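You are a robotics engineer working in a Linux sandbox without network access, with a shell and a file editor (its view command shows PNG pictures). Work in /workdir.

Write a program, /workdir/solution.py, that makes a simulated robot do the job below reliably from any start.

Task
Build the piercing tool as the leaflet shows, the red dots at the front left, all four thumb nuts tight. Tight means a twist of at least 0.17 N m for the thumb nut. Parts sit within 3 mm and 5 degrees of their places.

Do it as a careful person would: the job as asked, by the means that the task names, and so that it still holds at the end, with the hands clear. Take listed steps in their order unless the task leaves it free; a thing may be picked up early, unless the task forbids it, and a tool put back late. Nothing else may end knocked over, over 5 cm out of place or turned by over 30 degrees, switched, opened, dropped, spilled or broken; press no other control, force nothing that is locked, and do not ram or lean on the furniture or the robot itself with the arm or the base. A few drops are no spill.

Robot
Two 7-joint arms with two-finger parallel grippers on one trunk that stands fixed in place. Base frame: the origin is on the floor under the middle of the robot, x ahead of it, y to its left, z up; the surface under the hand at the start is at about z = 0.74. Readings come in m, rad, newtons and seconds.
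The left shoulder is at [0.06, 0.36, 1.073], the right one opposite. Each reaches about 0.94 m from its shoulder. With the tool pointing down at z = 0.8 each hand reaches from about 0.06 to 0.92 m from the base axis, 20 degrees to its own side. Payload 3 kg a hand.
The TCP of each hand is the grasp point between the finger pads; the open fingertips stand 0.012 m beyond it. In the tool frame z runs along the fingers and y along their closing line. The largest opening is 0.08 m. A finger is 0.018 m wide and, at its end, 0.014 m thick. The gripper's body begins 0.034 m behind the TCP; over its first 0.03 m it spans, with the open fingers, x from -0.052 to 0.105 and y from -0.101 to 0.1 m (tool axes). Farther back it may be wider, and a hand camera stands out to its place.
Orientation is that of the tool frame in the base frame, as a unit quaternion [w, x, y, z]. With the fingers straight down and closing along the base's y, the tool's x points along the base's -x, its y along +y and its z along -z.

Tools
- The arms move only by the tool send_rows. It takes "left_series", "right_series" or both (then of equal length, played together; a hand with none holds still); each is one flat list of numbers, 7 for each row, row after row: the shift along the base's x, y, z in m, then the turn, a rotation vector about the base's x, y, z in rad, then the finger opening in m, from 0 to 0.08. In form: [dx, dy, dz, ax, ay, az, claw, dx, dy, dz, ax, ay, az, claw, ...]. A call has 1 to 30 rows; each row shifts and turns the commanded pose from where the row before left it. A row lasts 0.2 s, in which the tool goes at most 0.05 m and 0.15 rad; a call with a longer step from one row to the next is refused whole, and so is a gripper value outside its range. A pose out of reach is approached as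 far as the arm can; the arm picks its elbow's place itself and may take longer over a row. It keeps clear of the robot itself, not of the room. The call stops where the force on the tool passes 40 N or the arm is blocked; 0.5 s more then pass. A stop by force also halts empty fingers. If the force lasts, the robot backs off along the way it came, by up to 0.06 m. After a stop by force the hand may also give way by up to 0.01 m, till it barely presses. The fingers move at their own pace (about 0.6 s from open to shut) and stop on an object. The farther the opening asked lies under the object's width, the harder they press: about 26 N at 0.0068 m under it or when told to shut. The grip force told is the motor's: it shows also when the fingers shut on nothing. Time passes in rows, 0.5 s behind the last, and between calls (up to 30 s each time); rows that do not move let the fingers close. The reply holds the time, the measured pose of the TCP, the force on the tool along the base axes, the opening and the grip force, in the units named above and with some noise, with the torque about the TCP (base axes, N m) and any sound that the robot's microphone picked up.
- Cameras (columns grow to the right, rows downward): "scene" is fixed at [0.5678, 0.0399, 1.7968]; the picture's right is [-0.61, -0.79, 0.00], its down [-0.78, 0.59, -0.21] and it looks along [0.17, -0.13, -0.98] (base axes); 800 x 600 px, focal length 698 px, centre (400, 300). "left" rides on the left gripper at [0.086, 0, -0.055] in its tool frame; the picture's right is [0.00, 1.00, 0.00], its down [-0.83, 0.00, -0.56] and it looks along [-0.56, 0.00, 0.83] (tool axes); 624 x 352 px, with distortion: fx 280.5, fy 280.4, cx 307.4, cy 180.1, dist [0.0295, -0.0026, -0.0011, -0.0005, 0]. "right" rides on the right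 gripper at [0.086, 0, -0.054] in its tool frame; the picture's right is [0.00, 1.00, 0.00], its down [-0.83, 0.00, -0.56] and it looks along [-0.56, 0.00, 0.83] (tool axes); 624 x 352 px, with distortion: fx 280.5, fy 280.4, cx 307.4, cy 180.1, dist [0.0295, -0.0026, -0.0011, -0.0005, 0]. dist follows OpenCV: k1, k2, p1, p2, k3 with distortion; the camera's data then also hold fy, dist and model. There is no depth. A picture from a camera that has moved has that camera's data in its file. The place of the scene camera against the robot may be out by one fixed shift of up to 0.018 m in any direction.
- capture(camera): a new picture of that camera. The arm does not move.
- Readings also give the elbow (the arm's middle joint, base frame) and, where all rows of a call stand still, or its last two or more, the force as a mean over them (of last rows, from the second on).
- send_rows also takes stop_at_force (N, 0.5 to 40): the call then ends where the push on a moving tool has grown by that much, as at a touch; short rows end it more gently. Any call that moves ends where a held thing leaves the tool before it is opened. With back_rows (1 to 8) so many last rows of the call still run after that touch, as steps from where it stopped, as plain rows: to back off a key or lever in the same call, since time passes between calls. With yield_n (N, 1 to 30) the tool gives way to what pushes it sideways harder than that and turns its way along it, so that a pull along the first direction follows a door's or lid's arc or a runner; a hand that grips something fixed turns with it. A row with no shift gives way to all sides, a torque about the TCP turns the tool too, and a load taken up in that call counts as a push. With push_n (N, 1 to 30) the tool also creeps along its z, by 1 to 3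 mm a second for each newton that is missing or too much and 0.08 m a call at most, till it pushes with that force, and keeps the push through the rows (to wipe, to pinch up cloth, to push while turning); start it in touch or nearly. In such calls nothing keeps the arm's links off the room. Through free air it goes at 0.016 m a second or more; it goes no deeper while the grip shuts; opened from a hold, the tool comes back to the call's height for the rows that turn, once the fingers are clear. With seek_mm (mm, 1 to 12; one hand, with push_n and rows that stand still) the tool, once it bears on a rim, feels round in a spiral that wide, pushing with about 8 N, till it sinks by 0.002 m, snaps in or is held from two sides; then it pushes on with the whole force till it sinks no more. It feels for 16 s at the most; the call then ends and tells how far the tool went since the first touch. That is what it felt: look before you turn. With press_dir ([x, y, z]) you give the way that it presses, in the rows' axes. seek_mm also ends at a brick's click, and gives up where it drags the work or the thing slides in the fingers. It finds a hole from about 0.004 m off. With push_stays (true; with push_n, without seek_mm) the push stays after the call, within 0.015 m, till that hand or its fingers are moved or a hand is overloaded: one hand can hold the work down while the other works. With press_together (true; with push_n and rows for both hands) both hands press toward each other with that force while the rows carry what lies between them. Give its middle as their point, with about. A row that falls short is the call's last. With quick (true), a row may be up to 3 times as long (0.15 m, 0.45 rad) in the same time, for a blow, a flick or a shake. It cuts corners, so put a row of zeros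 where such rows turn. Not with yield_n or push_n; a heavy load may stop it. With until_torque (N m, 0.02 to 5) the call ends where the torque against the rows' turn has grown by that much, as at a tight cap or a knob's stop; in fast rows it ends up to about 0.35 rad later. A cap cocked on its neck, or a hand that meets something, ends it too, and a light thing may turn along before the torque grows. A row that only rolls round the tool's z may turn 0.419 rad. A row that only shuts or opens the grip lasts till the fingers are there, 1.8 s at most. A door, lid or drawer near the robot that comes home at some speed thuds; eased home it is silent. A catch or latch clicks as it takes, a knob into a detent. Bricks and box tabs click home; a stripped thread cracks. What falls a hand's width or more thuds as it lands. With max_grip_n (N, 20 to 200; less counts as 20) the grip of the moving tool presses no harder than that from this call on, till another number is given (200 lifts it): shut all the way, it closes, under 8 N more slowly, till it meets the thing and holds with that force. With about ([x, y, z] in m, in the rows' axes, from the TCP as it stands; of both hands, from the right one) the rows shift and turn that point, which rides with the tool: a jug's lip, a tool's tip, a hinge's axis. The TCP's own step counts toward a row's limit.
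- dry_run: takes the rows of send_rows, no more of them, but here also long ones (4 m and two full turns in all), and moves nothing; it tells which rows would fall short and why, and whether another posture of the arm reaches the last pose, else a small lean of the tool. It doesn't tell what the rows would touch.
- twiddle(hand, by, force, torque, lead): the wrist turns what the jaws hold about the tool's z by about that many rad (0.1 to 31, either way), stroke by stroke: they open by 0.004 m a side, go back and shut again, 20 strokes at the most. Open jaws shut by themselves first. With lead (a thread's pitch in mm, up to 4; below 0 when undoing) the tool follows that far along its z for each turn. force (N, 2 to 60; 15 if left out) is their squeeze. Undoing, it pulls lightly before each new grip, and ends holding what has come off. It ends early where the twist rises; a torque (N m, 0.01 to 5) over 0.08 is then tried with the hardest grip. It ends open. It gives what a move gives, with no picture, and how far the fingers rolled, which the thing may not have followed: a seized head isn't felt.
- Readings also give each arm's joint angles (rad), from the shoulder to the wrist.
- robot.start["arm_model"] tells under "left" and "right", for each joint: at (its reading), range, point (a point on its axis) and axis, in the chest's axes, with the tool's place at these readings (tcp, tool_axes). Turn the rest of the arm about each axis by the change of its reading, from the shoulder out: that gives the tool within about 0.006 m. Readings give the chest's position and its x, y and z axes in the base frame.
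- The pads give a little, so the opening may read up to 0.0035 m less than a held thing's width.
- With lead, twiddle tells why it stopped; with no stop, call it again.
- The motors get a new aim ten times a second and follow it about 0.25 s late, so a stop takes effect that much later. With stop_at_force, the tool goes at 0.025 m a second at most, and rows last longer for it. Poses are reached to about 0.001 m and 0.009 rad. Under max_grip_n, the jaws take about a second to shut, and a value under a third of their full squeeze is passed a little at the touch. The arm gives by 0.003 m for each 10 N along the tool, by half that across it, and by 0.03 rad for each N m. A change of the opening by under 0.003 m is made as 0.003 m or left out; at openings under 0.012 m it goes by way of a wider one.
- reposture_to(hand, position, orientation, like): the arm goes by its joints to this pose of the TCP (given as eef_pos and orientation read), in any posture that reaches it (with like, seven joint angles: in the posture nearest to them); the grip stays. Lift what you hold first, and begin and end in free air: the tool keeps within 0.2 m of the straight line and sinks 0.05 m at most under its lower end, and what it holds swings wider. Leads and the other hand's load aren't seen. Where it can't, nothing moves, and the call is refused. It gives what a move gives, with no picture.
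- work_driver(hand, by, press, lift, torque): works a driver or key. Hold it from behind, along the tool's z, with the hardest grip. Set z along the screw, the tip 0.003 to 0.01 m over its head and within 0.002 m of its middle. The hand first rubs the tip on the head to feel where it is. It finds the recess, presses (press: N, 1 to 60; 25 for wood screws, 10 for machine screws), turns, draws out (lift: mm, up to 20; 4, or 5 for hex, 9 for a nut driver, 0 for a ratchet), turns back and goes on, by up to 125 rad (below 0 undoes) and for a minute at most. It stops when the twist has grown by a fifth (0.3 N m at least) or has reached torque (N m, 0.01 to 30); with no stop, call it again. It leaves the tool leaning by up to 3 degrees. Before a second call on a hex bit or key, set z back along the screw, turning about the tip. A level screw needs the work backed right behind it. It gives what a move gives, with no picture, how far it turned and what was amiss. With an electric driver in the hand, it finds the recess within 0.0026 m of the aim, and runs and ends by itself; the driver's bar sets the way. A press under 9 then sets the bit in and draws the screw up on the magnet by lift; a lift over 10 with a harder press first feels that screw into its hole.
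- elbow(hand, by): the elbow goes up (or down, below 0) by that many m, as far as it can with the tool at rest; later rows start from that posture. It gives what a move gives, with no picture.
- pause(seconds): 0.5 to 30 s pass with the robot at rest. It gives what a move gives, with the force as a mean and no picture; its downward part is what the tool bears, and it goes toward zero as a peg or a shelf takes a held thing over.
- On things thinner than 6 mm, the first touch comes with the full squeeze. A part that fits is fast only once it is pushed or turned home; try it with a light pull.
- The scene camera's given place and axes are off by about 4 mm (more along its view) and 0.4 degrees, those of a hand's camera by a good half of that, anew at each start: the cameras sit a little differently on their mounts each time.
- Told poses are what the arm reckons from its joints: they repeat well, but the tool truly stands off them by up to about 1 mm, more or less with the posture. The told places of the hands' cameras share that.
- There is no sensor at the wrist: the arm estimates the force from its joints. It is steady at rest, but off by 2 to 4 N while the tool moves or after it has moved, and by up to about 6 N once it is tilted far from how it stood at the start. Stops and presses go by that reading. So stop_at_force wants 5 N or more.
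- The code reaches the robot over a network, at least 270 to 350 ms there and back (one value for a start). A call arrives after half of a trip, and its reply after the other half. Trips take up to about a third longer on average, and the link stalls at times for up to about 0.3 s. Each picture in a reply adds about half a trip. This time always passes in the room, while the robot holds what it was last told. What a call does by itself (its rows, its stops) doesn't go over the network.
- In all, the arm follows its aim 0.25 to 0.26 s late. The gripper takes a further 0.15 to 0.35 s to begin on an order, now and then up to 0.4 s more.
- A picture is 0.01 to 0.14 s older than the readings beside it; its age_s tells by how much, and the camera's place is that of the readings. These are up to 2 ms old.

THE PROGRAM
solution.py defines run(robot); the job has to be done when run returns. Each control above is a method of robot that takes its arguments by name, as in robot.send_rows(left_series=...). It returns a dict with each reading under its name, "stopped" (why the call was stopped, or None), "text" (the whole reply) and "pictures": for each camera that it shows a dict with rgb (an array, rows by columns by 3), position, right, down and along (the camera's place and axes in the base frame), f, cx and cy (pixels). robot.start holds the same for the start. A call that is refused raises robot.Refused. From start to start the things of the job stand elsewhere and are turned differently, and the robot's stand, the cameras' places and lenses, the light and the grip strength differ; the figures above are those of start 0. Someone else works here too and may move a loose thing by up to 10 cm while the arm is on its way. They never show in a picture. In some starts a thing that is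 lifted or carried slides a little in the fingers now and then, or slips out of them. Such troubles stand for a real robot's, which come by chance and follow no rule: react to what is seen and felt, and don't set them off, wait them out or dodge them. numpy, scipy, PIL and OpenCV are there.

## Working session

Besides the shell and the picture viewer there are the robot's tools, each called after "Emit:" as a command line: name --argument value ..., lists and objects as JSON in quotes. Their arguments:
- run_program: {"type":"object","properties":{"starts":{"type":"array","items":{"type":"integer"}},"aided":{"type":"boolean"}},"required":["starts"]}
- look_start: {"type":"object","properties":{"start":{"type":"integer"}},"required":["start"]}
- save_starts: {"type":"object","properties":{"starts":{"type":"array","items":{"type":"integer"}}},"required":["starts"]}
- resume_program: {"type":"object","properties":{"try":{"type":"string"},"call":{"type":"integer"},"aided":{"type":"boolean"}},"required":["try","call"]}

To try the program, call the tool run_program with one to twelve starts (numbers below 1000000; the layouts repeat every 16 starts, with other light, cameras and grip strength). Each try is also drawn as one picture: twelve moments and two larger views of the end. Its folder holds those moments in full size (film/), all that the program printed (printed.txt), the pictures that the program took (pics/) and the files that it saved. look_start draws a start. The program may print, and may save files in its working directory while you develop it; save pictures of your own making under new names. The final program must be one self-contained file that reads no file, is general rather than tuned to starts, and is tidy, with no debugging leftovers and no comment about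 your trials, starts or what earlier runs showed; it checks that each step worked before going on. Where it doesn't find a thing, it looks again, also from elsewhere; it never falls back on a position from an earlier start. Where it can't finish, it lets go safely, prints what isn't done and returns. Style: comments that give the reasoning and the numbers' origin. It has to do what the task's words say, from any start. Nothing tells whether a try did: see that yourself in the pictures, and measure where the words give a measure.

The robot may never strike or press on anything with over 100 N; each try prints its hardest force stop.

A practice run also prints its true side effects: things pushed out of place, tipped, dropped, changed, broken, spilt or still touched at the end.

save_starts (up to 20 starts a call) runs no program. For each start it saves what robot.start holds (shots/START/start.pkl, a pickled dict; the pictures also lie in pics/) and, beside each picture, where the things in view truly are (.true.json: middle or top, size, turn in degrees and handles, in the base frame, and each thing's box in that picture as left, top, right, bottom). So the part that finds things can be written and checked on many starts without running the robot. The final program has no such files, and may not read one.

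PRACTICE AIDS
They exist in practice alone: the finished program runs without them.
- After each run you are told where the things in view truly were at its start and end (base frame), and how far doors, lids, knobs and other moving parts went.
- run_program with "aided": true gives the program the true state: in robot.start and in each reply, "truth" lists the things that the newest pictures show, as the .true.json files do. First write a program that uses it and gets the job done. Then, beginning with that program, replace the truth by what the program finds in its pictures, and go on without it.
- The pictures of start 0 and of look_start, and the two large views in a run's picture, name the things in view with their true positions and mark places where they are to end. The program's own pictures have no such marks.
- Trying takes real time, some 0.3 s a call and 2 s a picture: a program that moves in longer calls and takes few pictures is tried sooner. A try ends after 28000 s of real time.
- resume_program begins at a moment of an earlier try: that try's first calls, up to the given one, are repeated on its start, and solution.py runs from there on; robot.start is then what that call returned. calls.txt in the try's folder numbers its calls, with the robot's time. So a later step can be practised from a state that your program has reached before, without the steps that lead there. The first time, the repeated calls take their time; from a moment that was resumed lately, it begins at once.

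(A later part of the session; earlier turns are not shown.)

```bash
cd /workdir && wc -l src/*.py dev/*.py && cat src/00_head.py src/10_geometry.py src/20_shapes.py
```

```text
     9 src/00_head.py
    78 src/10_geometry.py
   236 src/20_shapes.py
   293 src/30_vision.py
   184 src/40_arm.py
   190 src/50_bench.py
   205 src/60_handling.py
   105 src/65_righting.py
   221 src/70_arranging.py
   222 src/80_assembling.py
    40 dev/base.py
     6 dev/build.py
     8 dev/c1.py
    13 dev/c2.py
    22 dev/cov.py
    30 dev/d1.py
    19 dev/d2.py
    27 dev/d3.py
    12 dev/d4.py
     9 dev/ed.py
    12 dev/g1.py
    46 dev/g2.py
    18 dev/g3.py
    33 dev/g4.py
    27 dev/h1.py
    11 dev/h2.py
    11 dev/lay.py
    40 dev/lib.py
     8 dev/looks.py
     5 dev/mkstate.py
    12 dev/s1.py
    22 dev/s2.py
    12 dev/s3.py
    10 dev/s4.py
     8 dev/s5.py
    10 dev/show.py
     5 dev/showsurvey.py
     8 dev/t_a.py
    16 dev/t_b.py
    73 dev/t_common.py
    34 dev/t_drop.py
    18 dev/t_dry.py
     9 dev/t_hand.py
     7 dev/t_ins.py
    14 dev/t_right.py
    59 dev/t_slip.py
     1 dev/t_state.py
     1 dev/t_state4.py
    24 dev/t_survey.py
    11 dev/tr.py
    23 dev/tune.py
    94 dev/vis.py
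  2611 total
"""Build the piercing tool from its parts, as the leaflet shows.

The hand cameras look the table over, and shape models laid into their pictures tell where each
thing is. The bolster is drawn to where both hands reach it. Then each part is gripped, held over
its seat, seen once more together with the tool, and lowered by touch. After any setback the hand
puts down what it holds, the table is looked over anew, and the step is tried again.

Lengths are in mm and angles in rad; poses are 4 by 4 matrices in the base frame.
"""
import itertools
from typing import NamedTuple

import cv2
import numpy as np
from scipy.spatial.transform import Rotation

TABLE = 740.0  # height of the table top, as the task gives it
UP = np.array([0.0, 0.0, 1.0])
DEG = np.pi / 180


class Setback(Exception):
    """A step did not work out; the text says what was seen or felt."""


# ---------------------------------------------------------------- geometry

def turn(vector):
    return Rotation.from_rotvec(vector).as_matrix()


def turn_vector(matrix):
    return Rotation.from_matrix(matrix).as_rotvec()


def frame(origin=(0, 0, 0), axes=None):
    pose = np.eye(4)
    pose[:3, 3] = origin
    if axes is not None:
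        pose[:3, :3] = axes
    return pose


def flat(x, y, z=TABLE, yaw=0.0):
    """The pose of a thing that stands upright."""
    return frame((x, y, z), turn(UP * yaw))


def shifted(pose, by):
    return frame(pose[:3, 3] + by, pose[:3, :3])


def inverse(pose):
    return frame(-pose[:3, 3] @ pose[:3, :3], pose[:3, :3].T)


def carry(pose, points):
    """Points given in a frame, expressed in the frame's parent."""
    return np.asarray(points, float) @ pose[:3, :3].T + pose[:3, 3]


def norm(vectors):
    return np.linalg.norm(vectors, axis=-1)


def unit(vectors):
    return vectors / (norm(vectors)[..., None] + 1e-12)


def heading(vector):
    return np.arctan2(vector[1], vector[0])


def along(angle):
    return np.array([np.cos(angle), np.sin(angle), 0.0])


def wrapped(angle):
    return (angle + np.pi) % (2 * np.pi) - np.pi


def swing(start, end):
    """The rotation vector of the shortest turn from one unit vector to another."""
    axis = np.cross(start, end)
    return unit(axis) * np.arctan2(norm(axis), start @ end)


# ---------------------------------------------------------------- shapes

def block(length, width, bottom, top, x=0.0, y=0.0, corner=0.0):
    """A solid: middle, half sizes and corner radius of an outline drawn up along z."""
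    return (x, y, (bottom + top) / 2, length / 2, width / 2, (top - bottom) / 2, corner)


def rod(diameter, bottom, top, x=0.0):
    return block(diameter, diameter, bottom, top, x, corner=diameter / 2)


def outline(solid, z, spacing):
    """Points round a solid's outline at a height, with the outline's direction at each."""
    x, y, _, half_x, half_y, _, corner = solid
    points, tangents = [], []
    count = max(4, round(corner * np.pi / 2 / spacing)) if corner > 2 else 1
    for k, signs in enumerate([(1, 1), (-1, 1), (-1, -1), (1, -1)]):
        middle = np.array([x + signs[0] * (half_x - corner), y + signs[1] * (half_y - corner), z])
        for angle in (k + (np.arange(count) + 0.5) / count) * np.pi / 2:
            points.append(middle + corner * along(angle))
            tangents.append(along(angle + np.pi / 2))
        out, ahead = along((k + 1) * np.pi / 2), along((k + 2) * np.pi / 2)
        length = 2 * ((half_y if k % 2 else half_x) - corner)
        steps = round(length / spacing)
        for step in range(steps):
            points.append(middle + corner * out + ahead * length * (step + 0.5) / steps)
            tangents.append(ahead)
    return np.array(points), np.array(tangents)


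def hull_of(solid, grow=0.8):
    """Points whose convex hull covers a solid."""
    solid = np.array(solid) + grow * np.array([0, 0, 0, 1, 1, 1, 1])
    return np.vstack([outline(solid, solid[2] + end * solid[5], 20)[0] for end in (-1, 1)])


def distance_to(solids, points):
    """Each point's distance from the nearest of the solids; below 0 it is inside."""
    solids = np.asarray(solids)[:, None]
    beyond = np.abs(points - solids[..., :3]) - solids[..., 3:6]
    corner = solids[..., 6]
    x, y, z = beyond[..., 0] + corner, beyond[..., 1] + corner, beyond[..., 2]
    aside = np.hypot(x.clip(0), y.clip(0)) + np.maximum(x, y).clip(max=0) - corner
    return (np.hypot(aside.clip(0), z.clip(0)) + np.maximum(aside, z).clip(max=0)).min(0)


def hidden_by(solids, points, eye, grow):
    """Which points have one of the solids, grown by so much, between them and the eye."""
    solids = np.asarray(solids)[:, None]
    start, ray, half = points - solids[..., :3], eye - points + 1e-9, solids[..., 3:6] + grow
    near, far = (-np.sign(ray) * half - start) / ray, (np.sign(ray) * half - start) / ray
    enter, leave = near.max(-1).clip(0), far.min(-1).clip(max=1)
    # Within its bounding box a rod is hit only if the ray comes near enough to its axis.
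    closest = -(start[..., :2] * ray[:, :2]).sum(-1) / (ray[:, :2] ** 2).sum(-1)
    passing = norm(start[..., :2] + closest.clip(enter, leave)[..., None] * ray[:, :2])
    is_rod = solids[..., 6] == solids[..., 3]
    return ((enter < leave) & (~is_rod | (passing < half[..., 0]))).any(0)


class Shape:
    """What a kind of thing is like, in its own frame: origin under its middle, x along it."""

    BEVEL = 0.5  # the broken edges show this far from the faces' planes

    def __init__(self, name, colour, solids, holes=(), dot=None, tilts=()):
        """The first solid is the body, and the holes are rods. Dot is a red dot's place; tilts
        are the angles from upright, in degrees, at which it can come to rest after a fall."""
        self.name, self.colour, self.dot = name, colour, dot
        self.tilts = np.array([0, *tilts]) * DEG
        self.solids, self.holes = np.array(solids), list(holes)
        self.round = self.solids[0, 6] == self.solids[0, 3]
        self.length, self.width = 2 * self.solids[0, 3:5]
        self.top = self.solids[0, 2] + self.solids[0, 5]
        self.height = (self.solids[:, 2] + self.solids[:, 5]).max()
        self.radius = np.hypot(max(self.length, self.width) / 2 + 10, self.height)

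        # A row of edges holds a point, the edge's direction there and how far it is trusted:
        # flanks mirror their surroundings and lower rims lie in shade, so they count less.
        rims = [(*outline(s, s[2] + end * (s[5] - self.BEVEL), 2.5), trust)
                for s in solids for end, trust in ((-1, 0.3), (1, 1))]
        rims += [(*outline(s, s[2] + end * s[5], 2.0), 1) for s in self.holes for end in (-1, 1)]
        self.rims = np.vstack([np.column_stack([points, tangents, np.full(len(points), trust)])
                               for points, tangents, trust in rims])

        self.hulls = [hull_of(solid) for solid in solids]
        skin = [outline(s, z, 3.0)[0] for s in solids
                for z in np.linspace(s[2] - s[5], s[2] + s[5], int(s[5] / 2) + 2)]
        skin += [self.face(s, 4.0) for s in solids]
        self.skin = np.vstack(skin)
        face = self.face(solids[0], self.width / 8)
        self.paint = face[distance_to([solids[0]], face - UP * self.solids[0, 5]) < -1]
        if self.holes:
            self.paint = self.paint[distance_to(self.holes, self.paint) > 0.8]
        self.core = self.solids[0, :3] + 0.65 * (self.hulls[0] - self.solids[0, :3])

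    @staticmethod
    def face(solid, spacing):
        """A grid of points on a solid's top."""
        x, y = (np.arange(-(half // spacing), half // spacing + 1) * spacing for half in solid[3:5])
        grid = np.array([(a, b, solid[5]) for a in x for b in y]) + solid[:3]
        return grid[distance_to([solid], grid) < 1e-6]

    def resting(self, tilt, base=TABLE):
        """Its pose on a level base, with its axis tilted towards x and its middle over x = 0."""
        axes = turn((0, tilt, 0))
        return frame((-axes[0, 2] * self.height / 2, 0, base - (self.skin @ axes[2]).min()), axes)

    def joined(self, other, x, z):
        """This shape with another one built in."""
        shift = np.array([x, 0, z, 0, 0, 0, 0])
        return Shape(self.name, self.colour, [*self.solids, *other.solids + shift],
                     self.holes + [hole + shift for hole in other.holes])

    def edges(self, eye):
        """The edges that show from an eye, which is given in the shape's frame."""
        edges = [self.rims]
        for x, y, z, radius, _, half_height, corner in self.solids:
            towards = eye[:2] - (x, y)
            if corner == radius and norm(towards) > 2 * radius and half_height > 2:
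                for side in (-1, 1):
                    angle = heading(towards) + side * np.arccos(radius / norm(towards))
                    foot = (x, y, z) + radius * along(angle)
                    edges += [[*foot + height * UP, *UP, 0.5]
                              for height in np.arange(1.5 - half_height, half_height - 1, 2.0)]
        edges = np.vstack(edges)
        return edges[~hidden_by(self.solids, edges[:, :3], eye, -0.1 - self.BEVEL)]


# The parts' sizes were measured in calibrated close-ups. +x is the tool's right end, and -y
# its front. Studs stand at +-52, pillars at +-98, the three stations at -26, -2 and 25.
STUDS, PILLARS, STATIONS = (-52, 52), (-98, 98), (-26, -2, 25)
SIZES = ("small", "medium", "large")


def plate(name, colour, length, width, thickness, bores, solids=(), holes=()):
    holes = [rod(bore, 0, thickness, x) for x, bore in zip(STATIONS, bores)] + list(holes)
    return Shape(name, colour, [block(length, width, 0, thickness, corner=3), *solids], holes,
                 dot=(-38, 7.5 - width / 2, thickness))


BOLSTER = Shape("bolster", "blue", [
    block(236, 84, 0, 25, corner=8), rod(16, 25, 111, PILLARS[0]), rod(19, 25, 111, PILLARS[1]),
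    *[rod(10, 25, 60, x) for x in STUDS], *[rod(7.5, 60, 69, x) for x in STUDS]])
DIE_PLATE = plate("die plate", "steel", 126, 44, 14, (13.7, 16.3, 19.3),
                  holes=[rod(10.4, 0, 14, x) for x in STUDS])
STRIPPER = plate("stripper plate", "brass", 126, 40, 10, (6, 8.5, 11),
                 holes=[rod(10.4, 0, 10, x) for x in STUDS])
HOLDER = plate("punch holder", "blue", 232, 44, 14, (8.5, 10.5, 12.5),
               solids=[*[rod(28, 14, 20, x) for x in PILLARS], *[rod(10, 14, 32, x) for x in STUDS],
                       *[rod(7.5, 32, 42, x) for x in STUDS]],
               holes=[rod(16.5, 0, 20, PILLARS[0]), rod(19.3, 0, 20, PILLARS[1])])
BACKING = Shape("backing plate", "black",
                [block(126, 40, 11, 19, corner=3), *[block(22, 40, 0, 11, x) for x in STUDS]],
                [rod(10.2, 0, 19, x) for x in STUDS])
BUTTONS = [Shape(f"{size} die button", "black", [rod(outer, 0, 22)], [rod(bore, 0, 22)], tilts=[90])
           for size, outer, bore in zip(SIZES, (13, 16, 19), (5, 7.5, 10))]
PUNCHES = [Shape(f"{size} punch", "steel",
                 [rod(shank + 6, 44, 55), rod(shank, 19, 44), rod(tip, 0, 19)], tilts=[84])
           for size, shank, tip in zip(SIZES, (8, 10, 12), (4.5, 7, 9.5))]
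SPACER = Shape("spacer", "steel", [rod(18.5, 0, 12)], [rod(10.6, 0, 12)], tilts=[90])
NUT = Shape("thumb nut", "brass", [rod(25, 5, 15), rod(16, 0, 5)], [rod(8, 0, 15)],
            tilts=[50, 90, 180])
SPRING = Shape("die spring", "brass", [rod(29.6, 0, 61)], [rod(20, 0, 61)], tilts=[90])
STAND = Shape("punch stand", "wood", [block(170, 50, 0, 36)])
STAND_FLOOR = TABLE + 6  # where the punches' tips rest in it

# All that lies round the bolster, in kinds that look alike; large things first, as they hide most.
KINDS = [[HOLDER], [STAND], [STRIPPER], [DIE_PLATE], [BACKING], [SPRING] * 2, [NUT] * 4, BUTTONS,
         [SPACER] * 2, PUNCHES]


class Part:
    """One thing on the table, and where it was last seen."""

    def __init__(self, shape, pose=None):
        self.shape, self.pose = shape, pose

    @property
    def name(self):
        return self.shape.name

    @property
    def middle(self):
        return carry(self.pose, UP * self.shape.height / 2)

    @property
    def skin(self):
        return carry(self.pose, self.shape.skin)

    @property
    def tilt(self):
        return np.arccos(self.pose[2, 2].clip(-1, 1))

    @property
    def tumbled(self):
        return self.shape.round and self.tilt > 20 * DEG

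    @property
    def bed(self):
        """A level frame under its middle, with x along it (if it is round: to its top end)."""
        lengthwise = self.pose[:3, 2 if self.shape.round else 0]
        return flat(*self.middle[:2], self.skin[:, 2].min(), heading(lengthwise))

    def settle(self):
        """Take it to have dropped onto the table, into the nearest of its resting poses."""
        tilt = min(self.shape.tilts, key=lambda tilt: abs(tilt - self.tilt))
        self.pose = self.bed @ self.shape.resting(tilt, TABLE - self.bed[2, 3])

    def span(self, tool):
        """Its size along a tool's closing line."""
        return self.shape.height if abs(tool[:3, 1] @ self.pose[:3, 2]) > 0.7 else self.shape.width

    def gap_to(self, points):
        return distance_to(self.shape.solids, carry(inverse(self.pose), points)).min()

    def overlaps(self, other):
        """The stand never does, since the punches stand in it."""
        return self.shape is not STAND and (
            self.gap_to(other.skin) < -2.5 or self.gap_to([other.middle]) < 1)


def finger_solids(opening):
    """The fingers in the tool frame: pads 18 by 14 mm, on links that splay towards the palm."""
    steps = [(18, 14, -6, 12, 0), (20, 18, -15, -6, 1), (21, 23, -34, -15, 3)]
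    return [block(length, width, back, front, y=side * (opening / 2 + gap + width / 2))
            for length, width, back, front, gap in steps for side in (-1, 1)]


# The rest of the hand in the tool frame, as it shows in the other hand's camera: palm,
# connector, camera, the camera's stalk, the wrist and the handle on it.
HAND_BODY = [block(42, 208, -115, -34, corner=12), block(32, 36, -82, -45, x=-36),
             block(35, 26, -82, -49, x=93.5), block(60, 26, -100, -68, x=50),
             rod(92, -260, -110), block(70, 100, -150, -108, y=50, corner=12)]
HAND_CORNERS = np.vstack([hull_of(solid, grow=0) for solid in HAND_BODY])
```

```bash
cd /workdir && cat src/30_vision.py
```

```text
# ---------------------------------------------------------------- pictures

class Mount:
    """How a hand camera truly sits, relative to its told place and axes."""

    # The task puts the error at some 2 to 3 mm and a quarter of a degree.
    SPREAD = np.array([3, 3, 3, 0.006, 0.006, 0.006])

    def __init__(self):
        self.error = np.zeros(6)


# Colours as logs of red over green, of blue over green and of brightness, each less the table's
# in the same picture, which takes out light and colour cast. Ranges as measured on the parts.
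COLOURS = {
    "blue": ((-0.60, 0.22, -9), (-0.08, 0.70, 9)),
    "brass": ((0.05, -1.20, -9), (0.45, -0.36, 9)),
    "wood": ((0.22, -0.38, -9), (0.45, -0.15, 9)),
    "steel": ((0.045, -0.06, -0.7), (0.16, 0.12, 9)),
    "black": ((0.02, -0.02, -9), (0.18, 0.16, -0.3)),
    "red": ((0.45, -0.80, -9), (9, 0.60, 9)),
}
# The stretch of the table between its front edge and the leaflet, as far as the arms reach.
AREA_LOW, AREA_HIGH = np.array([540.0, -680.0]), np.array([1000.0, 440.0])


def area_grid(step, z):
    x, y = np.meshgrid(*map(np.arange, AREA_LOW, AREA_HIGH, (step, step)), indexing="ij")
    return np.stack([x, y, np.full(x.shape, z)], -1)


def floor_plan(parts):
    """A function that tells how far points lie from the nearest of the parts, seen from above."""
    free = np.ones(np.flip(AREA_HIGH - AREA_LOW).astype(int), np.uint8)
    for part in parts:
        corners = carry(part.pose, np.vstack(part.shape.hulls))[:, :2] - AREA_LOW
        cv2.fillConvexPoly(free, cv2.convexHull(corners.round().astype(np.int32)), 0)
    distances = cv2.distanceTransform(free, cv2.DIST_L2, 5)

    def distance(points):
        at = (points[..., :2] - AREA_LOW).astype(int).clip(0, np.flip(free.shape) - 1)
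        return distances[at[..., 1], at[..., 0]]
    return distance


class View:
    """A picture with all that is needed to lay shapes into it."""

    def __init__(self, picture, mount, tool, opening):
        axes = np.column_stack([picture["right"], picture["down"], picture["along"]])
        self.told = frame(1000 * np.asarray(picture["position"]), turn(turn_vector(axes)))
        self.focal = np.array([picture["f"], picture.get("fy", picture["f"])])
        self.centre = np.array([picture["cx"], picture["cy"]])
        self.distortion = picture.get("dist", np.zeros(5))
        self.mount, self.tool = mount, tool
        self.fingers = [carry(tool, hull_of(solid)) for solid in finger_solids(opening)]
        self.image = cv2.GaussianBlur(picture["rgb"].astype(np.float32) / 255, (0, 0), 0.6)
        self.tints = None

    @property
    def pose(self):
        return self.told @ frame(self.mount.error[:3], turn(self.mount.error[3:]))

    def project(self, points):
        local = carry(inverse(self.pose), points)
        depth = local[..., 2].clip(1e-3)
        x, y = (local[..., 0] / depth).clip(-2, 2), (local[..., 1] / depth).clip(-2, 2)
        k1, k2, p1, p2, k3 = self.distortion
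        square = x * x + y * y
        gain = 1 + square * (k1 + square * (k2 + square * k3))
        bent = np.stack([x * gain + 2 * p1 * x * y + p2 * (square + 2 * x * x),
                         y * gain + 2 * p2 * x * y + p1 * (square + 2 * y * y)], -1)
        return bent * self.focal + self.centre

    def shows(self, points, others=(), blots=()):
        """Which points are in the picture, and behind neither a finger nor one of the others.

        Blots are parts whose whole image is left out, whatever lies before or behind.
        """
        clear = np.zeros(self.image.shape[:2], np.uint8)
        clear[3:-3, 3:-3] = 1
        for hull in self.fingers + [carry(p.pose, hull) for p in blots for hull in p.shape.hulls]:
            hull = hull[carry(inverse(self.pose), hull)[:, 2] > 10]
            if len(hull):
                pixels = self.project(hull).round().astype(np.int32)
                cv2.fillConvexPoly(clear, cv2.convexHull(pixels), 0)
        pixels = self.project(points).round().astype(int).clip(0, np.flip(clear.shape) - 1)
        shown, eye = clear[pixels[..., 1], pixels[..., 0]] > 0, self.pose[:3, 3]
        if others and shown.any():
            middle = points[shown].mean(0)
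            ray, spread = unit(middle - eye), norm(points[shown] - middle).max()
            for other in others:
                if norm(np.cross(other.middle - eye, ray)) < other.shape.radius + spread:
                    local = inverse(other.pose)
                    shown[shown] = ~hidden_by(other.shape.solids, carry(local, points[shown]),
                                              carry(local, eye), 0.8)
        return shown

    @staticmethod
    def sample(image, pixels):
        pixels = np.atleast_3d(pixels.T).T.astype(np.float32)
        return cv2.remap(image, pixels[..., 0], pixels[..., 1], cv2.INTER_LINEAR)

    def has_colour(self, colour, points):
        if self.tints is None:
            red, green, blue = cv2.split(np.log(cv2.GaussianBlur(self.image, (0, 0), 0.7) + 0.02))
            tints = cv2.merge([red - green, blue - green, green])
            grid = area_grid(6, TABLE)
            table = self.sample(tints, self.project(grid))[self.shows(grid)]
            # Shadows outnumber highlights, so the lit table lies above the median brightness.
            self.tints = tints - np.float32([*np.median(table[:, :2], 0),
                                             np.percentile(table[:, 2], 70)])
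        low, high = COLOURS[colour]
        tints = self.sample(self.tints, self.project(points)).reshape(points.shape)
        return ((tints > low) & (tints < high)).all(-1)

    def match(self, part, others, reach):
        """Look across each visible edge of a part, up to reach pixels off, for the picture's edge.

        Returns the points, their trust, the unit normals in the picture, and the offsets in
        pixels and the contrasts of what was found along these.
        """
        edges = part.shape.edges(carry(inverse(part.pose), self.pose[:3, 3]))
        points = carry(part.pose, edges[:, :3])
        shown = self.shows(points, [other for other in others if other is not part])
        points, edges = points[shown], edges[shown]
        tangents, trust = edges[:, 3:6] @ part.pose[:3, :3].T, edges[:, 6]
        if not len(points):
            return points, trust, np.zeros((0, 2)), np.zeros(0), np.zeros(0)
        pixels = self.project(points)
        ahead = unit(self.project(points + 0.1 * tangents) - pixels)
        normals = ahead[:, ::-1] * (1, -1)
        offsets = np.arange(-reach - 1, reach + 1.01, 0.5)
        line = pixels[:, None] + normals[:, None] * offsets[:, None]
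        before, on, after = (self.sample(self.image, line + k * ahead[:, None]) for k in (-1, 0, 1))
        profile = (before + on + after) / 3
        across = norm(profile[:, 2:] - profile[:, :-2])
        # What changes along the edge as well is grain, wear or some other edge that crosses it.
        strength = across - 0.5 * norm(after - before)[:, 1:-1] / 2
        peaks = (across[:, 1:-1] >= across[:, :-2]) & (across[:, 1:-1] > across[:, 2:])
        nearness = np.exp(-0.5 * (offsets[2:-2] / (0.6 * reach)) ** 2)
        best = np.argmax(peaks * strength[:, 1:-1] * nearness, 1)
        rows = np.arange(len(points))
        low, top, high = (across[rows, best + k] for k in range(3))
        fine = 0.25 * (low - high) / np.minimum(low - 2 * top + high, -1e-9)
        contrasts = peaks[rows, best] * strength[rows, best + 1]
        return points, trust, normals, offsets[best + 2] + fine.clip(-0.25, 0.25), contrasts


GRAIN = 0.012  # contrast from one pixel to the next that a picture's grain seldom passes
# How far a fit may take a part from where it is expected: shifts in mm, then turns in rad.
ON_TABLE = np.array([20, 20, 1e-3, 1e-5, 1e-5, 0.3])


def fit(parts, views, others=(), spread=ON_TABLE, axes=np.eye(3), mounts=(), reaches=(5, 3, 2, 1.5)):
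    """Move the parts, and the cameras' mounts if given, until their edges lie on the pictures'.

    Gauss-Newton with Cauchy weights; each round looks for the edges anew and less far off.
    The spread holds along the given axes.
    """
    unknowns = list(parts) + list(mounts)
    spreads = np.concatenate([spread] * len(parts) + [Mount.SPREAD] * len(mounts))
    gone = np.concatenate([np.zeros(6 * len(parts))] + [mount.error for mount in mounts])
    scene = list(dict.fromkeys([*parts, *others]))
    for reach in reaches:
        slopes, misses, weights = [], [], []
        for view, part in itertools.product(views, parts):
            points, trust, normals, offsets, contrasts = view.match(part, scene, reach)
            camera = view.pose
            local = carry(inverse(camera), points)
            pull = np.column_stack([normals, -(normals * local[:, :2]).sum(1) / local[:, 2]])
            pull *= view.focal[0] / local[:, 2:]  # pixels for each mm that the point moves
            slope = np.zeros((len(points), len(unknowns), 6))
            if view.mount in mounts:
                slope[:, unknowns.index(view.mount)] = -np.hstack([pull, np.cross(local, pull)])
            pull = pull @ camera[:3, :3].T
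            slope[:, unknowns.index(part)] = np.hstack(
                [pull @ axes, np.cross(points - part.middle, pull) @ axes])
            slopes.append(slope.reshape(len(points), len(gone)))
            misses.append(offsets)
            weights.append(trust * (contrasts / GRAIN / 3 - 0.2).clip(0, 1))
        slope, miss, weight = np.vstack(slopes) * spreads, np.hstack(misses), np.hstack(weights)
        step = np.zeros(len(gone))
        for scale in np.geomspace(reach / 2, reach / 4, 6):
            weighted = slope.T * weight / (1 + ((miss - slope @ step) / scale) ** 2)
            step = np.linalg.solve(weighted @ slope + np.eye(len(gone)),
                                   weighted @ miss - gone / spreads)
        step *= spreads
        gone += step
        for unknown, change in zip(unknowns, step.reshape(-1, 6)):
            if unknown in mounts:
                unknown.error = unknown.error + change
            else:
                spin, middle = turn(axes @ change[3:]), unknown.middle
                unknown.pose = frame(middle + axes @ change[:3] - spin @ middle, spin) @ unknown.pose


def support(part, views, others=()):
    """The shares of a part's edges and of its colour that the pictures bear out."""
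    others = [other for other in others if other is not part]
    borne, edges, paint = 0, 0, []
    for view in views:
        _, trust, _, offsets, contrasts = view.match(part, others, 2)
        borne += trust @ ((contrasts > GRAIN) & (np.abs(offsets) < 0.8))
        edges += trust.sum()
        # The top face has the truest colour, where the camera looks well onto it.
        towards = unit(carry(inverse(part.pose), view.pose[:3, 3]) - UP * part.shape.top)
        points = carry(part.pose, part.shape.paint if towards[2] > 0.4 else part.shape.core)
        paint.extend(view.has_colour(part.shape.colour, points)[view.shows(points, others)])
    return borne / (edges + 3), sum(paint) / (len(paint) + 2)


def proposals(shape, rest, views, known, ground=None):
    """Places, best first, where the views agree on a shape's colour in a level cut through it.

    Rest is its pose over the origin; ground is a known part that it may lie on.
    """
    step, upright = 1.5 if shape.round else 3.0, rest[2, 2] > 0.99
    level = carry(rest, UP * (shape.top - 0.6 if upright else shape.height / 2))[2]
    grid = area_grid(step, level)
    shown = [view.shows(grid, blots=[part for part in known if part is not ground])
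             for view in views]
    votes = sum(seen & view.has_colour(shape.colour, grid) for view, seen in zip(views, shown))
    evidence = votes / (sum(shown) + 0.3)

    span = np.arange(-shape.radius, shape.radius, 1.0)
    cut = np.array(list(itertools.product(span, span, [level])))
    local = carry(inverse(rest), cut)
    depth = distance_to(shape.solids[:len(shape.solids) if shape.round else 1], local)
    solid = distance_to(shape.holes, local) > 0.8 if upright and shape.holes else True
    inside, around = (cut[chosen][::max(1, chosen.sum() // 60) | 1, :2]
                      for chosen in ((depth < -0.5) & solid, abs(depth - 4) < 0.5))
    blur = int(shape.width / step) | 1
    cells = np.argwhere(cv2.blur(evidence, (blur, blur)) > 0.15)
    if ground:
        cells = cells[floor_plan([ground])(AREA_LOW + step * cells) < 2]
    yaws = np.arange(-180, 0, 3) if not shape.round else [0] if upright else np.arange(0, 360, 10)
    scored = []
    for yaw in np.array(yaws) * DEG:
        def mean(points):
            at = cells[:, None] + (points @ turn(UP * yaw)[:2, :2].T / step).round().astype(int)
            at = at.clip(0, np.array(evidence.shape) - 1)
            return evidence[at[..., 0], at[..., 1]].mean(1)
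        scored.append(np.column_stack([mean(inside) - 0.7 * mean(around), cells,
                                       np.full(len(cells), yaw)]))
    scored = np.vstack(scored)
    while len(scored) and scored[:, 0].max() > 0.15:
        best = scored[scored[:, 0].argmax()]
        yield flat(*(AREA_LOW + step * best[1:3]), 0, best[3])
        scored = scored[step * norm(scored[:, 1:3] - best[1:3]) > 0.8 * shape.width]


def dot_share(part, views):
    """In what share of the views that look onto a plate's red dot it shows there."""
    dot = carry(part.pose, [part.shape.dot])
    votes = [view.has_colour("red", dot)[0] for view in views if view.shows(dot)[0]]
    return sum(votes) / (len(votes) + 0.5)


def sightings(wanted, views, known, tilt, base, ground):
    """(score, part) for whatever looks like one of the wanted parts at that tilt and height."""
    shapes = list(dict.fromkeys(part.shape for part in wanted))
    typical, lying = shapes[len(shapes) // 2], np.sin(tilt) > 0.1
    places = proposals(typical, typical.resting(tilt, base), views, known, ground)
    for place in itertools.islice(places, len(wanted) + (3 if typical.round else 1)):
        # A plate seen from one side only seems nearer than it is, as its flank has its colour.
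        asides = [0] if typical.round else [0, -8, 8]
        spins = [0, 180] if typical.dot else range(0, 360, 60) if lying else [0]
        for shape, aside, spin in itertools.product(shapes, asides, spins):
            trial = Part(shape, place @ flat(0, aside, 0, spin * DEG) @ shape.resting(tilt, base))
            fit([trial], views, known, reaches=(7, 5, 3, 2, 1.5))
            edges, paint = support(trial, views, known)
            # A lying part shows mostly its flanks, whose edges are faint.
            if (edges > (0.33 if lying else 0.45) and paint > 0.3 and trial.middle[0] > AREA_LOW[0]
                    and not any(part.overlaps(trial) for part in known)):
                yield edges + (dot_share(trial, views) if shape.dot else 0), trial


def search(wanted, views, known, rests):
    """Give the wanted parts, which all look alike but for their size, the best places seen.

    Each of the rests is a tilt, a height and the known part that offers this height, if any.
    """
    found = [sighting for rest in rests for sighting in sightings(wanted, views, known, *rest)]
    placed = []
    for _, trial in sorted(found, key=lambda entry: -entry[0]):
        free = [part for part in wanted if part.shape is trial.shape and part not in placed]
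        if free and not any(part.overlaps(trial) for part in placed):
            free[0].pose = trial.pose
            placed.append(free[0])
    return placed
```

```bash
cd /workdir && cat src/40_arm.py src/50_bench.py
```

```text
# ---------------------------------------------------------------- arms

FINGERS_DOWN = np.diag([-1.0, 1.0, -1.0])


def tool_axes(yaw, tilt=0.0):
    """The hand camera looks along yaw; a positive tilt raises it and makes it look down."""
    return turn(UP * yaw) @ turn([0, tilt, 0]) @ FINGERS_DOWN


class Link:
    """The connection to the robot, with its newest readings."""

    def __init__(self, robot):
        self.robot = robot
        self.readings = robot.start

    def call(self, control, **arguments):
        try:
            reply = getattr(self.robot, control)(**arguments)
        except self.robot.Refused as refusal:
            raise Setback(f"the robot refused {control}: {refusal}") from refusal
        self.readings = {**self.readings, **reply}
        return reply


class Arm:
    # From the arm model: the wrist joint lies 207 mm behind the TCP and 88 mm beside the
    # tool's axis, and the stretched arm holds it 719 mm from the shoulder.
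    WRIST_BACK, WRIST_ASIDE, STRETCH = 207.0, 88.0, 719.0
    # The last joint's range of -209 to 119 degrees, less a margin for tilted poses.
    ROLL_MIDDLE, ROLL_SPAN = -45 * DEG, 150 * DEG

    def __init__(self, link, side):
        self.link, self.side = link, side
        self.sign = 1 if side == "left" else -1
        self.shoulder = np.array([60.0, 360.0 * self.sign, 1073.0])
        self.aim = self.pose
        self.opening = 80.0
        self.mount = Mount()
        self.load = None  # the part in the fingers
        self.grip = None  # its pose in the tool frame
        self.origin = None  # and its pose before it was taken
        self.start_joints = self.reading("joint angles").tolist()

    def reading(self, name):
        return np.asarray(self.link.readings[f"{self.side}_{name}"], float)

    @property
    def pose(self):
        w, x, y, z = self.reading("orientation")
        return frame(1000 * self.reading("eef_pos"), Rotation.from_quat([x, y, z, w]).as_matrix())

    @property
    def width(self):
        return 1000 * float(self.reading("gripper_width"))

    @property
    def force(self):
        return self.reading("wrist_force")

    def wrist(self, pose):
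        ahead = pose[:3, 2]
        flange = pose[:3, 3] - self.WRIST_BACK * ahead
        home = self.shoulder - flange
        return flange + self.WRIST_ASIDE * unit(home - (home @ ahead) * ahead)

    def posture(self, pose):
        """A pose's lean from straight down and its yaw, unwrapped as the last joint has it."""
        lean = swing(-UP, pose[:3, 2])
        yaw = heading(-(turn(-lean) @ pose[:3, 0]))
        middle = heading(pose[:3, 3] - self.shoulder) + self.sign * self.ROLL_MIDDLE
        return lean, middle + wrapped(yaw - middle), abs(wrapped(yaw - middle))

    def spare_reach(self, pose):
        """How many mm the arm could still stretch at a pose; below 0 it cannot get there."""
        if self.posture(pose)[2] > self.ROLL_SPAN:
            return -np.inf
        return self.STRETCH - norm(self.wrist(pose) - self.shoulder)

    def between(self, start, end, step, spin=0.13):
        """Poses on the way, a row apart, that turn the way round which the last joint allows."""
        (lean0, yaw0, _), (lean1, yaw1, _) = self.posture(start), self.posture(end)
        shift = end[:3, 3] - start[:3, 3]
        angle = np.hypot(yaw1 - yaw0, norm(lean1 - lean0))
        count = int(np.ceil(max(norm(shift) / step, angle / spin, 1e-6)))
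        return [frame(start[:3, 3] + k * shift,
                      turn(lean0 + k * (lean1 - lean0)) @ tool_axes(yaw0 + k * (yaw1 - yaw0)))
                for k in np.arange(1, count + 1) / count]

    def path(self, goals, *steps):
        poses = [self.aim]
        for goal in goals:
            poses += self.between(poses[-1], goal, *steps)
        return poses

    def rows(self, poses):
        return [[*(b[:3, 3] - a[:3, 3]) / 1000, *turn_vector(b[:3, :3] @ a[:3, :3].T),
                 self.opening / 1000] for a, b in zip(poses, poses[1:])]

    def can_work_at(self, *poses):
        """Ask the robot, since a strongly leaning hand brings joints to their limits. For a
        margin, the poses asked for lean by an eighth more."""
        poses = [frame(pose[:3, 3], turn(self.posture(pose)[0] / 8) @ pose[:3, :3]) for pose in poses]
        goals = [shifted(pose, UP * height) for pose in poses for height in (50, -5, 50)]
        series = {f"{self.side}_series": np.ravel(self.rows(self.path(goals, 400, 0.7))).tolist()}
        return "every row is in reach" in self.link.call("dry_run", **series)["text"]

    def relax(self):
        """Bring the elbow back to its usual place; the hand has to be in free air."""
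        self.link.call("reposture_to", hand=self.side, like=self.start_joints,
                       position=self.reading("eef_pos").tolist(),
                       orientation=self.reading("orientation").tolist())
        self.aim = self.pose

    def send(self, rows, **options):
        """Play rows. Returns why the robot stopped early, or None."""
        options[f"{self.side}_series"] = np.ravel(rows).tolist()
        reply = self.link.call("send_rows", **options)
        stopped = reply["stopped"] or next((key for key in reply if "out of reach" in key), None)
        if stopped:
            self.aim = self.pose
        return stopped

    def move(self, *goals, step=40.0, opening=None, **options):
        """Go through the goals in turn. Returns why the robot stopped early, or None."""
        if opening is not None:
            self.opening = float(np.clip(opening, 0, 80))
        path = self.path(goals, step)
        for first in range(0, len(path) - 1, 30):
            piece = path[first:first + 31]
            self.aim = piece[-1]
            if stopped := self.send(self.rows(piece), **options):
                return stopped
        return None

    def settle(self, goal, within):
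        """Trim the pose by its readings, since joint friction leaves it up to 1 mm off."""
        for _ in range(3):
            miss = goal[:3, 3] - self.pose[:3, 3]
            if norm(miss[:2]) < within and abs(miss[2]) < 1:
                break
            self.aim = self.pose
            self.move(goal)

    def rise(self, height, **options):
        return self.move(shifted(self.aim, UP * height), **{"step": 8, **options})

    def seek(self):
        """Feel round for a hole with the load; the spiral also shakes a jammed part loose."""
        self.send([0] * 6 + [self.opening / 1000], push_n=8, seek_mm=2.5, press_dir=[0, 0, -1])
        self.aim = self.pose

    def ratchet(self, angle, opening):
        """Two strokes: shut, roll clockwise, open, roll back. Still rows let the arm catch up."""
        still, roll = np.zeros(6), np.append(np.zeros(3), self.aim[:3, 2] * angle / 5)
        rows = [[*row, width / 1000] for way, width in ((1, 0), (-1, opening))
                for row in [still, *[way * roll] * 5, still]]
        self.opening = opening
        return self.send(rows * 2)

    def feels_twist(self, torque):
        """Turn what is between the fingers a little; True if it resists with that torque."""
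        reply = self.link.call("twiddle", hand=self.side, by=0.7, torque=torque)
        self.aim, self.opening = self.pose, self.width
        return "torque" in (reply["stopped"] or "")

    def set_fingers(self, opening):
        self.move(self.aim, opening=opening)

    def holds(self, span):
        """The pads give by up to 3.5 mm, so the opening reads less than the width held."""
        return -3.5 < self.width - span < 1.2

    @property
    def loaded(self):
        """Whether the load is still between the fingers."""
        return self.holds(Part(self.load.shape, self.grip).span(np.eye(4)))

    def look(self):
        picture = self.link.call("capture", camera=self.side)["pictures"][self.side]
        return View(picture, self.mount, self.pose, self.width)


# ---------------------------------------------------------------- the bench

class Bench:
    """The things on the table and the two arms that move among them."""

    # Camera places (x, y, z) with yaw and tilt in degrees. They show each spot from three sides
    # or more, and their spread of yaws lays bare how the camera sits on the hand.
    LOOKOUTS = {
        "right": [(600, -110, 1030, 0, 10), (700, 40, 1010, -70, 10), (760, -260, 1010, -80, 10),
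                  (600, -430, 1030, 0, 10), (760, -580, 1020, 80, 10), (760, -390, 1010, 90, 10),
                  (880, -200, 1040, 175, 22)],
        "left": [(600, 170, 1030, 0, 10), (590, -30, 1030, 0, 10), (720, -60, 1010, 65, 10),
                 (760, 300, 1010, -95, 10), (880, 150, 1040, -185, 22)],
    }
    CAMERA = np.array([86.0, 0.0, -55.0])  # in the tool frame

    def __init__(self, robot):
        link = Link(robot)
        self.left, self.right = Arm(link, "left"), Arm(link, "right")
        self.mounts = [self.left.mount, self.right.mount]
        self.bolster = Part(BOLSTER)  # its shape grows with all that is built in
        self.parts = []  # what is known to stand on the table, or is in a hand
        self.missing = [self.bolster] + [Part(shape) for kind in KINDS for shape in kind]
        # Each look round is taken from other places: a shift, and a turn in degrees.
        self.detours = itertools.cycle([((0, 0, 0), 0), ((-20, 45, -25), 18),
                                        ((-20, -45, -25), -18)])

    def loose(self, *shapes):
        return [part for part in self.parts if part.shape in shapes]

    def needed(self, shape):
        if not self.loose(shape):
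            raise Setback(f"the {shape.name} has not been found")
        return self.loose(shape)

    def clearance(self, arm, pose, opening, ignore=()):
        """The least gap in mm between the arm at a pose, with its load, and anything else."""
        cloud = np.vstack([np.zeros((1, 3))] + [
            part.skin for part in self.parts
            if part is not arm.load and part not in ignore
            and norm(part.middle - pose[:3, 3]) < part.shape.radius + 300])
        gaps = [carry(pose, HAND_CORNERS)[:, 2].min() - TABLE]
        # The forearm is 55 mm in radius, and forks 75 mm to one side to hold the wrist joint.
        wrist = arm.wrist(pose)
        for end in (wrist, wrist + 75 * unit(np.cross(wrist - pose[:3, 3], pose[:3, 2]))):
            if end[2] < 950:  # nothing stands above 875 mm
                forearm = unit(arm.shoulder - end)
                nearest = end + ((cloud - end) @ forearm).clip(0)[:, None] * forearm
                gaps.append(min(norm(cloud - nearest).min(), end[2] - TABLE) - 55)
        local = carry(inverse(pose), cloud)
        for solids in (finger_solids(opening), HAND_BODY):
            solids = np.array(solids)
            middles, halves = solids[:, :3], solids[:, 3:6] + 15
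            near = local[((local > (middles - halves).min(0))
                          & (local < (middles + halves).max(0))).all(1)]
            gaps.append(distance_to(solids, near).min(initial=15))
        return min(gaps)

    def load_clearance(self, arm, pose):
        if not arm.load:
            return 50.0
        at = pose @ arm.grip
        # Someone may have moved a low part into the way; most are 14 mm high or less.
        gaps = [carry(at, np.vstack(arm.load.shape.hulls))[:, 2].min() - TABLE - 14]
        for part in self.parts:
            if part is not arm.load and norm(part.middle - at[:3, 3]) < part.shape.radius + 130:
                local = carry(inverse(at), part.skin)
                gaps.append(distance_to(arm.load.shape.solids, local).min())
        return min(gaps)

    def park(self, arm):
        """Draw an arm back behind the table's edge, out of the other's way and light."""
        rest = frame((400, 450 * arm.sign, 1050), tool_axes(0))
        if norm(arm.aim[:3, 3] - rest[:3, 3]) > 20:
            arm.move(shifted(arm.aim, UP * max(0, 950 - arm.aim[2, 3])), rest, step=48)

    def travel(self, arm, goal, opening=None):
        """Go up, across at the least height that leaves 12 mm to everything, and down."""
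        self.park(self.right if arm is self.left else self.left)
        width = max(arm.width, opening or 0)
        # An empty hand would pass over a spring that someone has moved. A load is kept low, where
        # a fall does it less harm.
        lowest = goal[2, 3] if arm.load else max(goal[2, 3], TABLE + SPRING.height + 22)
        for level in np.arange(lowest, 1100, 10):
            start, end = (shifted(pose, UP * max(0, level - pose[2, 3])) for pose in (arm.aim, goal))
            if all(self.load_clearance(arm, pose) > 12 and self.clearance(arm, pose, width) > 12
                   for pose in [end, start] + arm.between(start, end, 15)):
                break
        # Separate calls keep the corners sharp.
        stopped = level - arm.aim[2, 3] > 2 and arm.move(start, step=25)
        stopped = stopped or arm.move(end, opening=opening, step=25 if arm.load else 45)
        miss = inverse(end) @ arm.pose
        if norm(miss[:3, 3]) > 1.5 or norm(turn_vector(miss[:3, :3])) > 0.015:
            arm.aim = arm.pose
        if not stopped and not np.allclose(arm.aim, goal):
            stopped = arm.move(goal, step=12)
        if stopped or norm(arm.pose[:3, 3] - goal[:3, 3]) > 5:
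            arm.aim = arm.pose
            raise Setback(f"the {arm.side} arm did not get to its goal ({stopped})")

    def look_round(self):
        views = []
        shift, spin = next(self.detours)
        for arm in (self.right, self.left):
            for x, y, z, yaw, tilt in self.LOOKOUTS[arm.side]:
                axes = tool_axes((yaw + spin) * DEG, tilt * DEG)
                pose = frame(np.add((x, y, z), shift) - axes @ self.CAMERA, axes)
                if arm.spare_reach(pose) > 5:
                    self.travel(arm, pose, opening=80)
                    views.append(arm.look())
        return views

    def relocate(self, part, views, roughly=False):
        """Correct a part's place by new pictures; False if it does not show near there.

        A thing that was pulled or has rolled is known only roughly: to 10 mm and 15 degrees.
        """
        others, bed = [other for other in self.parts if other is not part], part.bed
        trials = [Part(part.shape, bed @ flat(0, 0, 0, spin * DEG) @ inverse(bed) @ part.pose)
                  for spin in ((0, -6, 6, -12, 12, -18, 18) if roughly else (0,))]
        for trial in trials:
            fit([trial], views, others, reaches=(16, 12, 8, 5, 3, 2, 1.5)[0 if roughly else 2:])
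        (edges, paint), trial = max(((support(trial, views, others), trial) for trial in trials),
                                    key=lambda entry: entry[0])
        # Dark parts in the hand's shadow have faint edges, and steel mirrors other colours.
        if edges > 0.4 or (part.shape.round and edges > 0.2 and edges + paint / 2 > 0.5):
            part.pose = trial.pose
            return True
        return False

    def find_bolster(self, views):
        """Its many edges also show how the cameras sit, which the small parts then need."""
        rest = BOLSTER.resting(0)
        for place in itertools.islice(proposals(BOLSTER, rest, views, []), 3):
            trial = Part(self.bolster.shape, place @ rest)
            errors = [mount.error for mount in self.mounts]
            fit([trial], views, mounts=self.mounts, reaches=(12, 9, 6, 4, 3, 2))
            if support(trial, views)[0] > 0.45:
                self.bolster.pose = trial.pose
                return self.note_found([self.bolster])
            for mount, error in zip(self.mounts, errors):
                mount.error = error
        raise Setback("the bolster is not to be seen")

    def note_found(self, parts):
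        self.parts += parts
        self.missing = [part for part in self.missing if part not in parts]

    def note_lost(self, part):
        self.parts.remove(part)
        self.missing.append(part)

    def check(self, arm, part, roughly=False):
        """Look at a part from where the hand is, and correct its place."""
        if not self.relocate(part, [arm.look()], roughly):
            raise Setback(f"the {part.name} does not show where it should be")

    def rests(self, wanted):
        """How and on what the wanted parts may be resting: as laid out, or as they fell."""
        shape = wanted[0].shape
        rests = [(0, STAND_FLOOR, stand) for stand in self.loose(STAND) if shape in PUNCHES]
        last_seen = [part.middle for part in wanted if part.pose is not None]
        if not last_seen:
            return rests or [(0, TABLE, None)]
        bases = [(TABLE, None)] + [
            (TABLE + part.shape.top, part) for part in self.parts
            if not part.shape.round and floor_plan([part])(np.array(last_seen)).min() < 40]
        return rests + [(tilt, *base) for base in bases for tilt in shape.tilts]

    def take_stock(self, views):
        """Check what is known, and search for the rest."""
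        for part in list(self.parts):
            # Seen from all round, an upright part bears out 0.65 of its edges or more.
            if not self.relocate(part, views) or (
                    part.shape.round and support(part, views, self.parts)[0] < 0.55):
                self.note_lost(part)
        if self.bolster in self.missing:
            self.find_bolster(views)
        for kind in KINDS:
            if wanted := [part for part in self.missing if part.shape in kind]:
                self.note_found(search(wanted, views, self.parts, self.rests(wanted)))
        fit(self.parts, views, mounts=self.mounts, reaches=(3, 2, 1.5, 1.5))

    def survey(self):
        """Look the table over, and again from other places while something is missing."""
        for _ in range(3):
            self.take_stock(self.look_round())
            if not self.missing:
                return
        print("not to be seen: " + ", ".join(part.name for part in self.missing))
```

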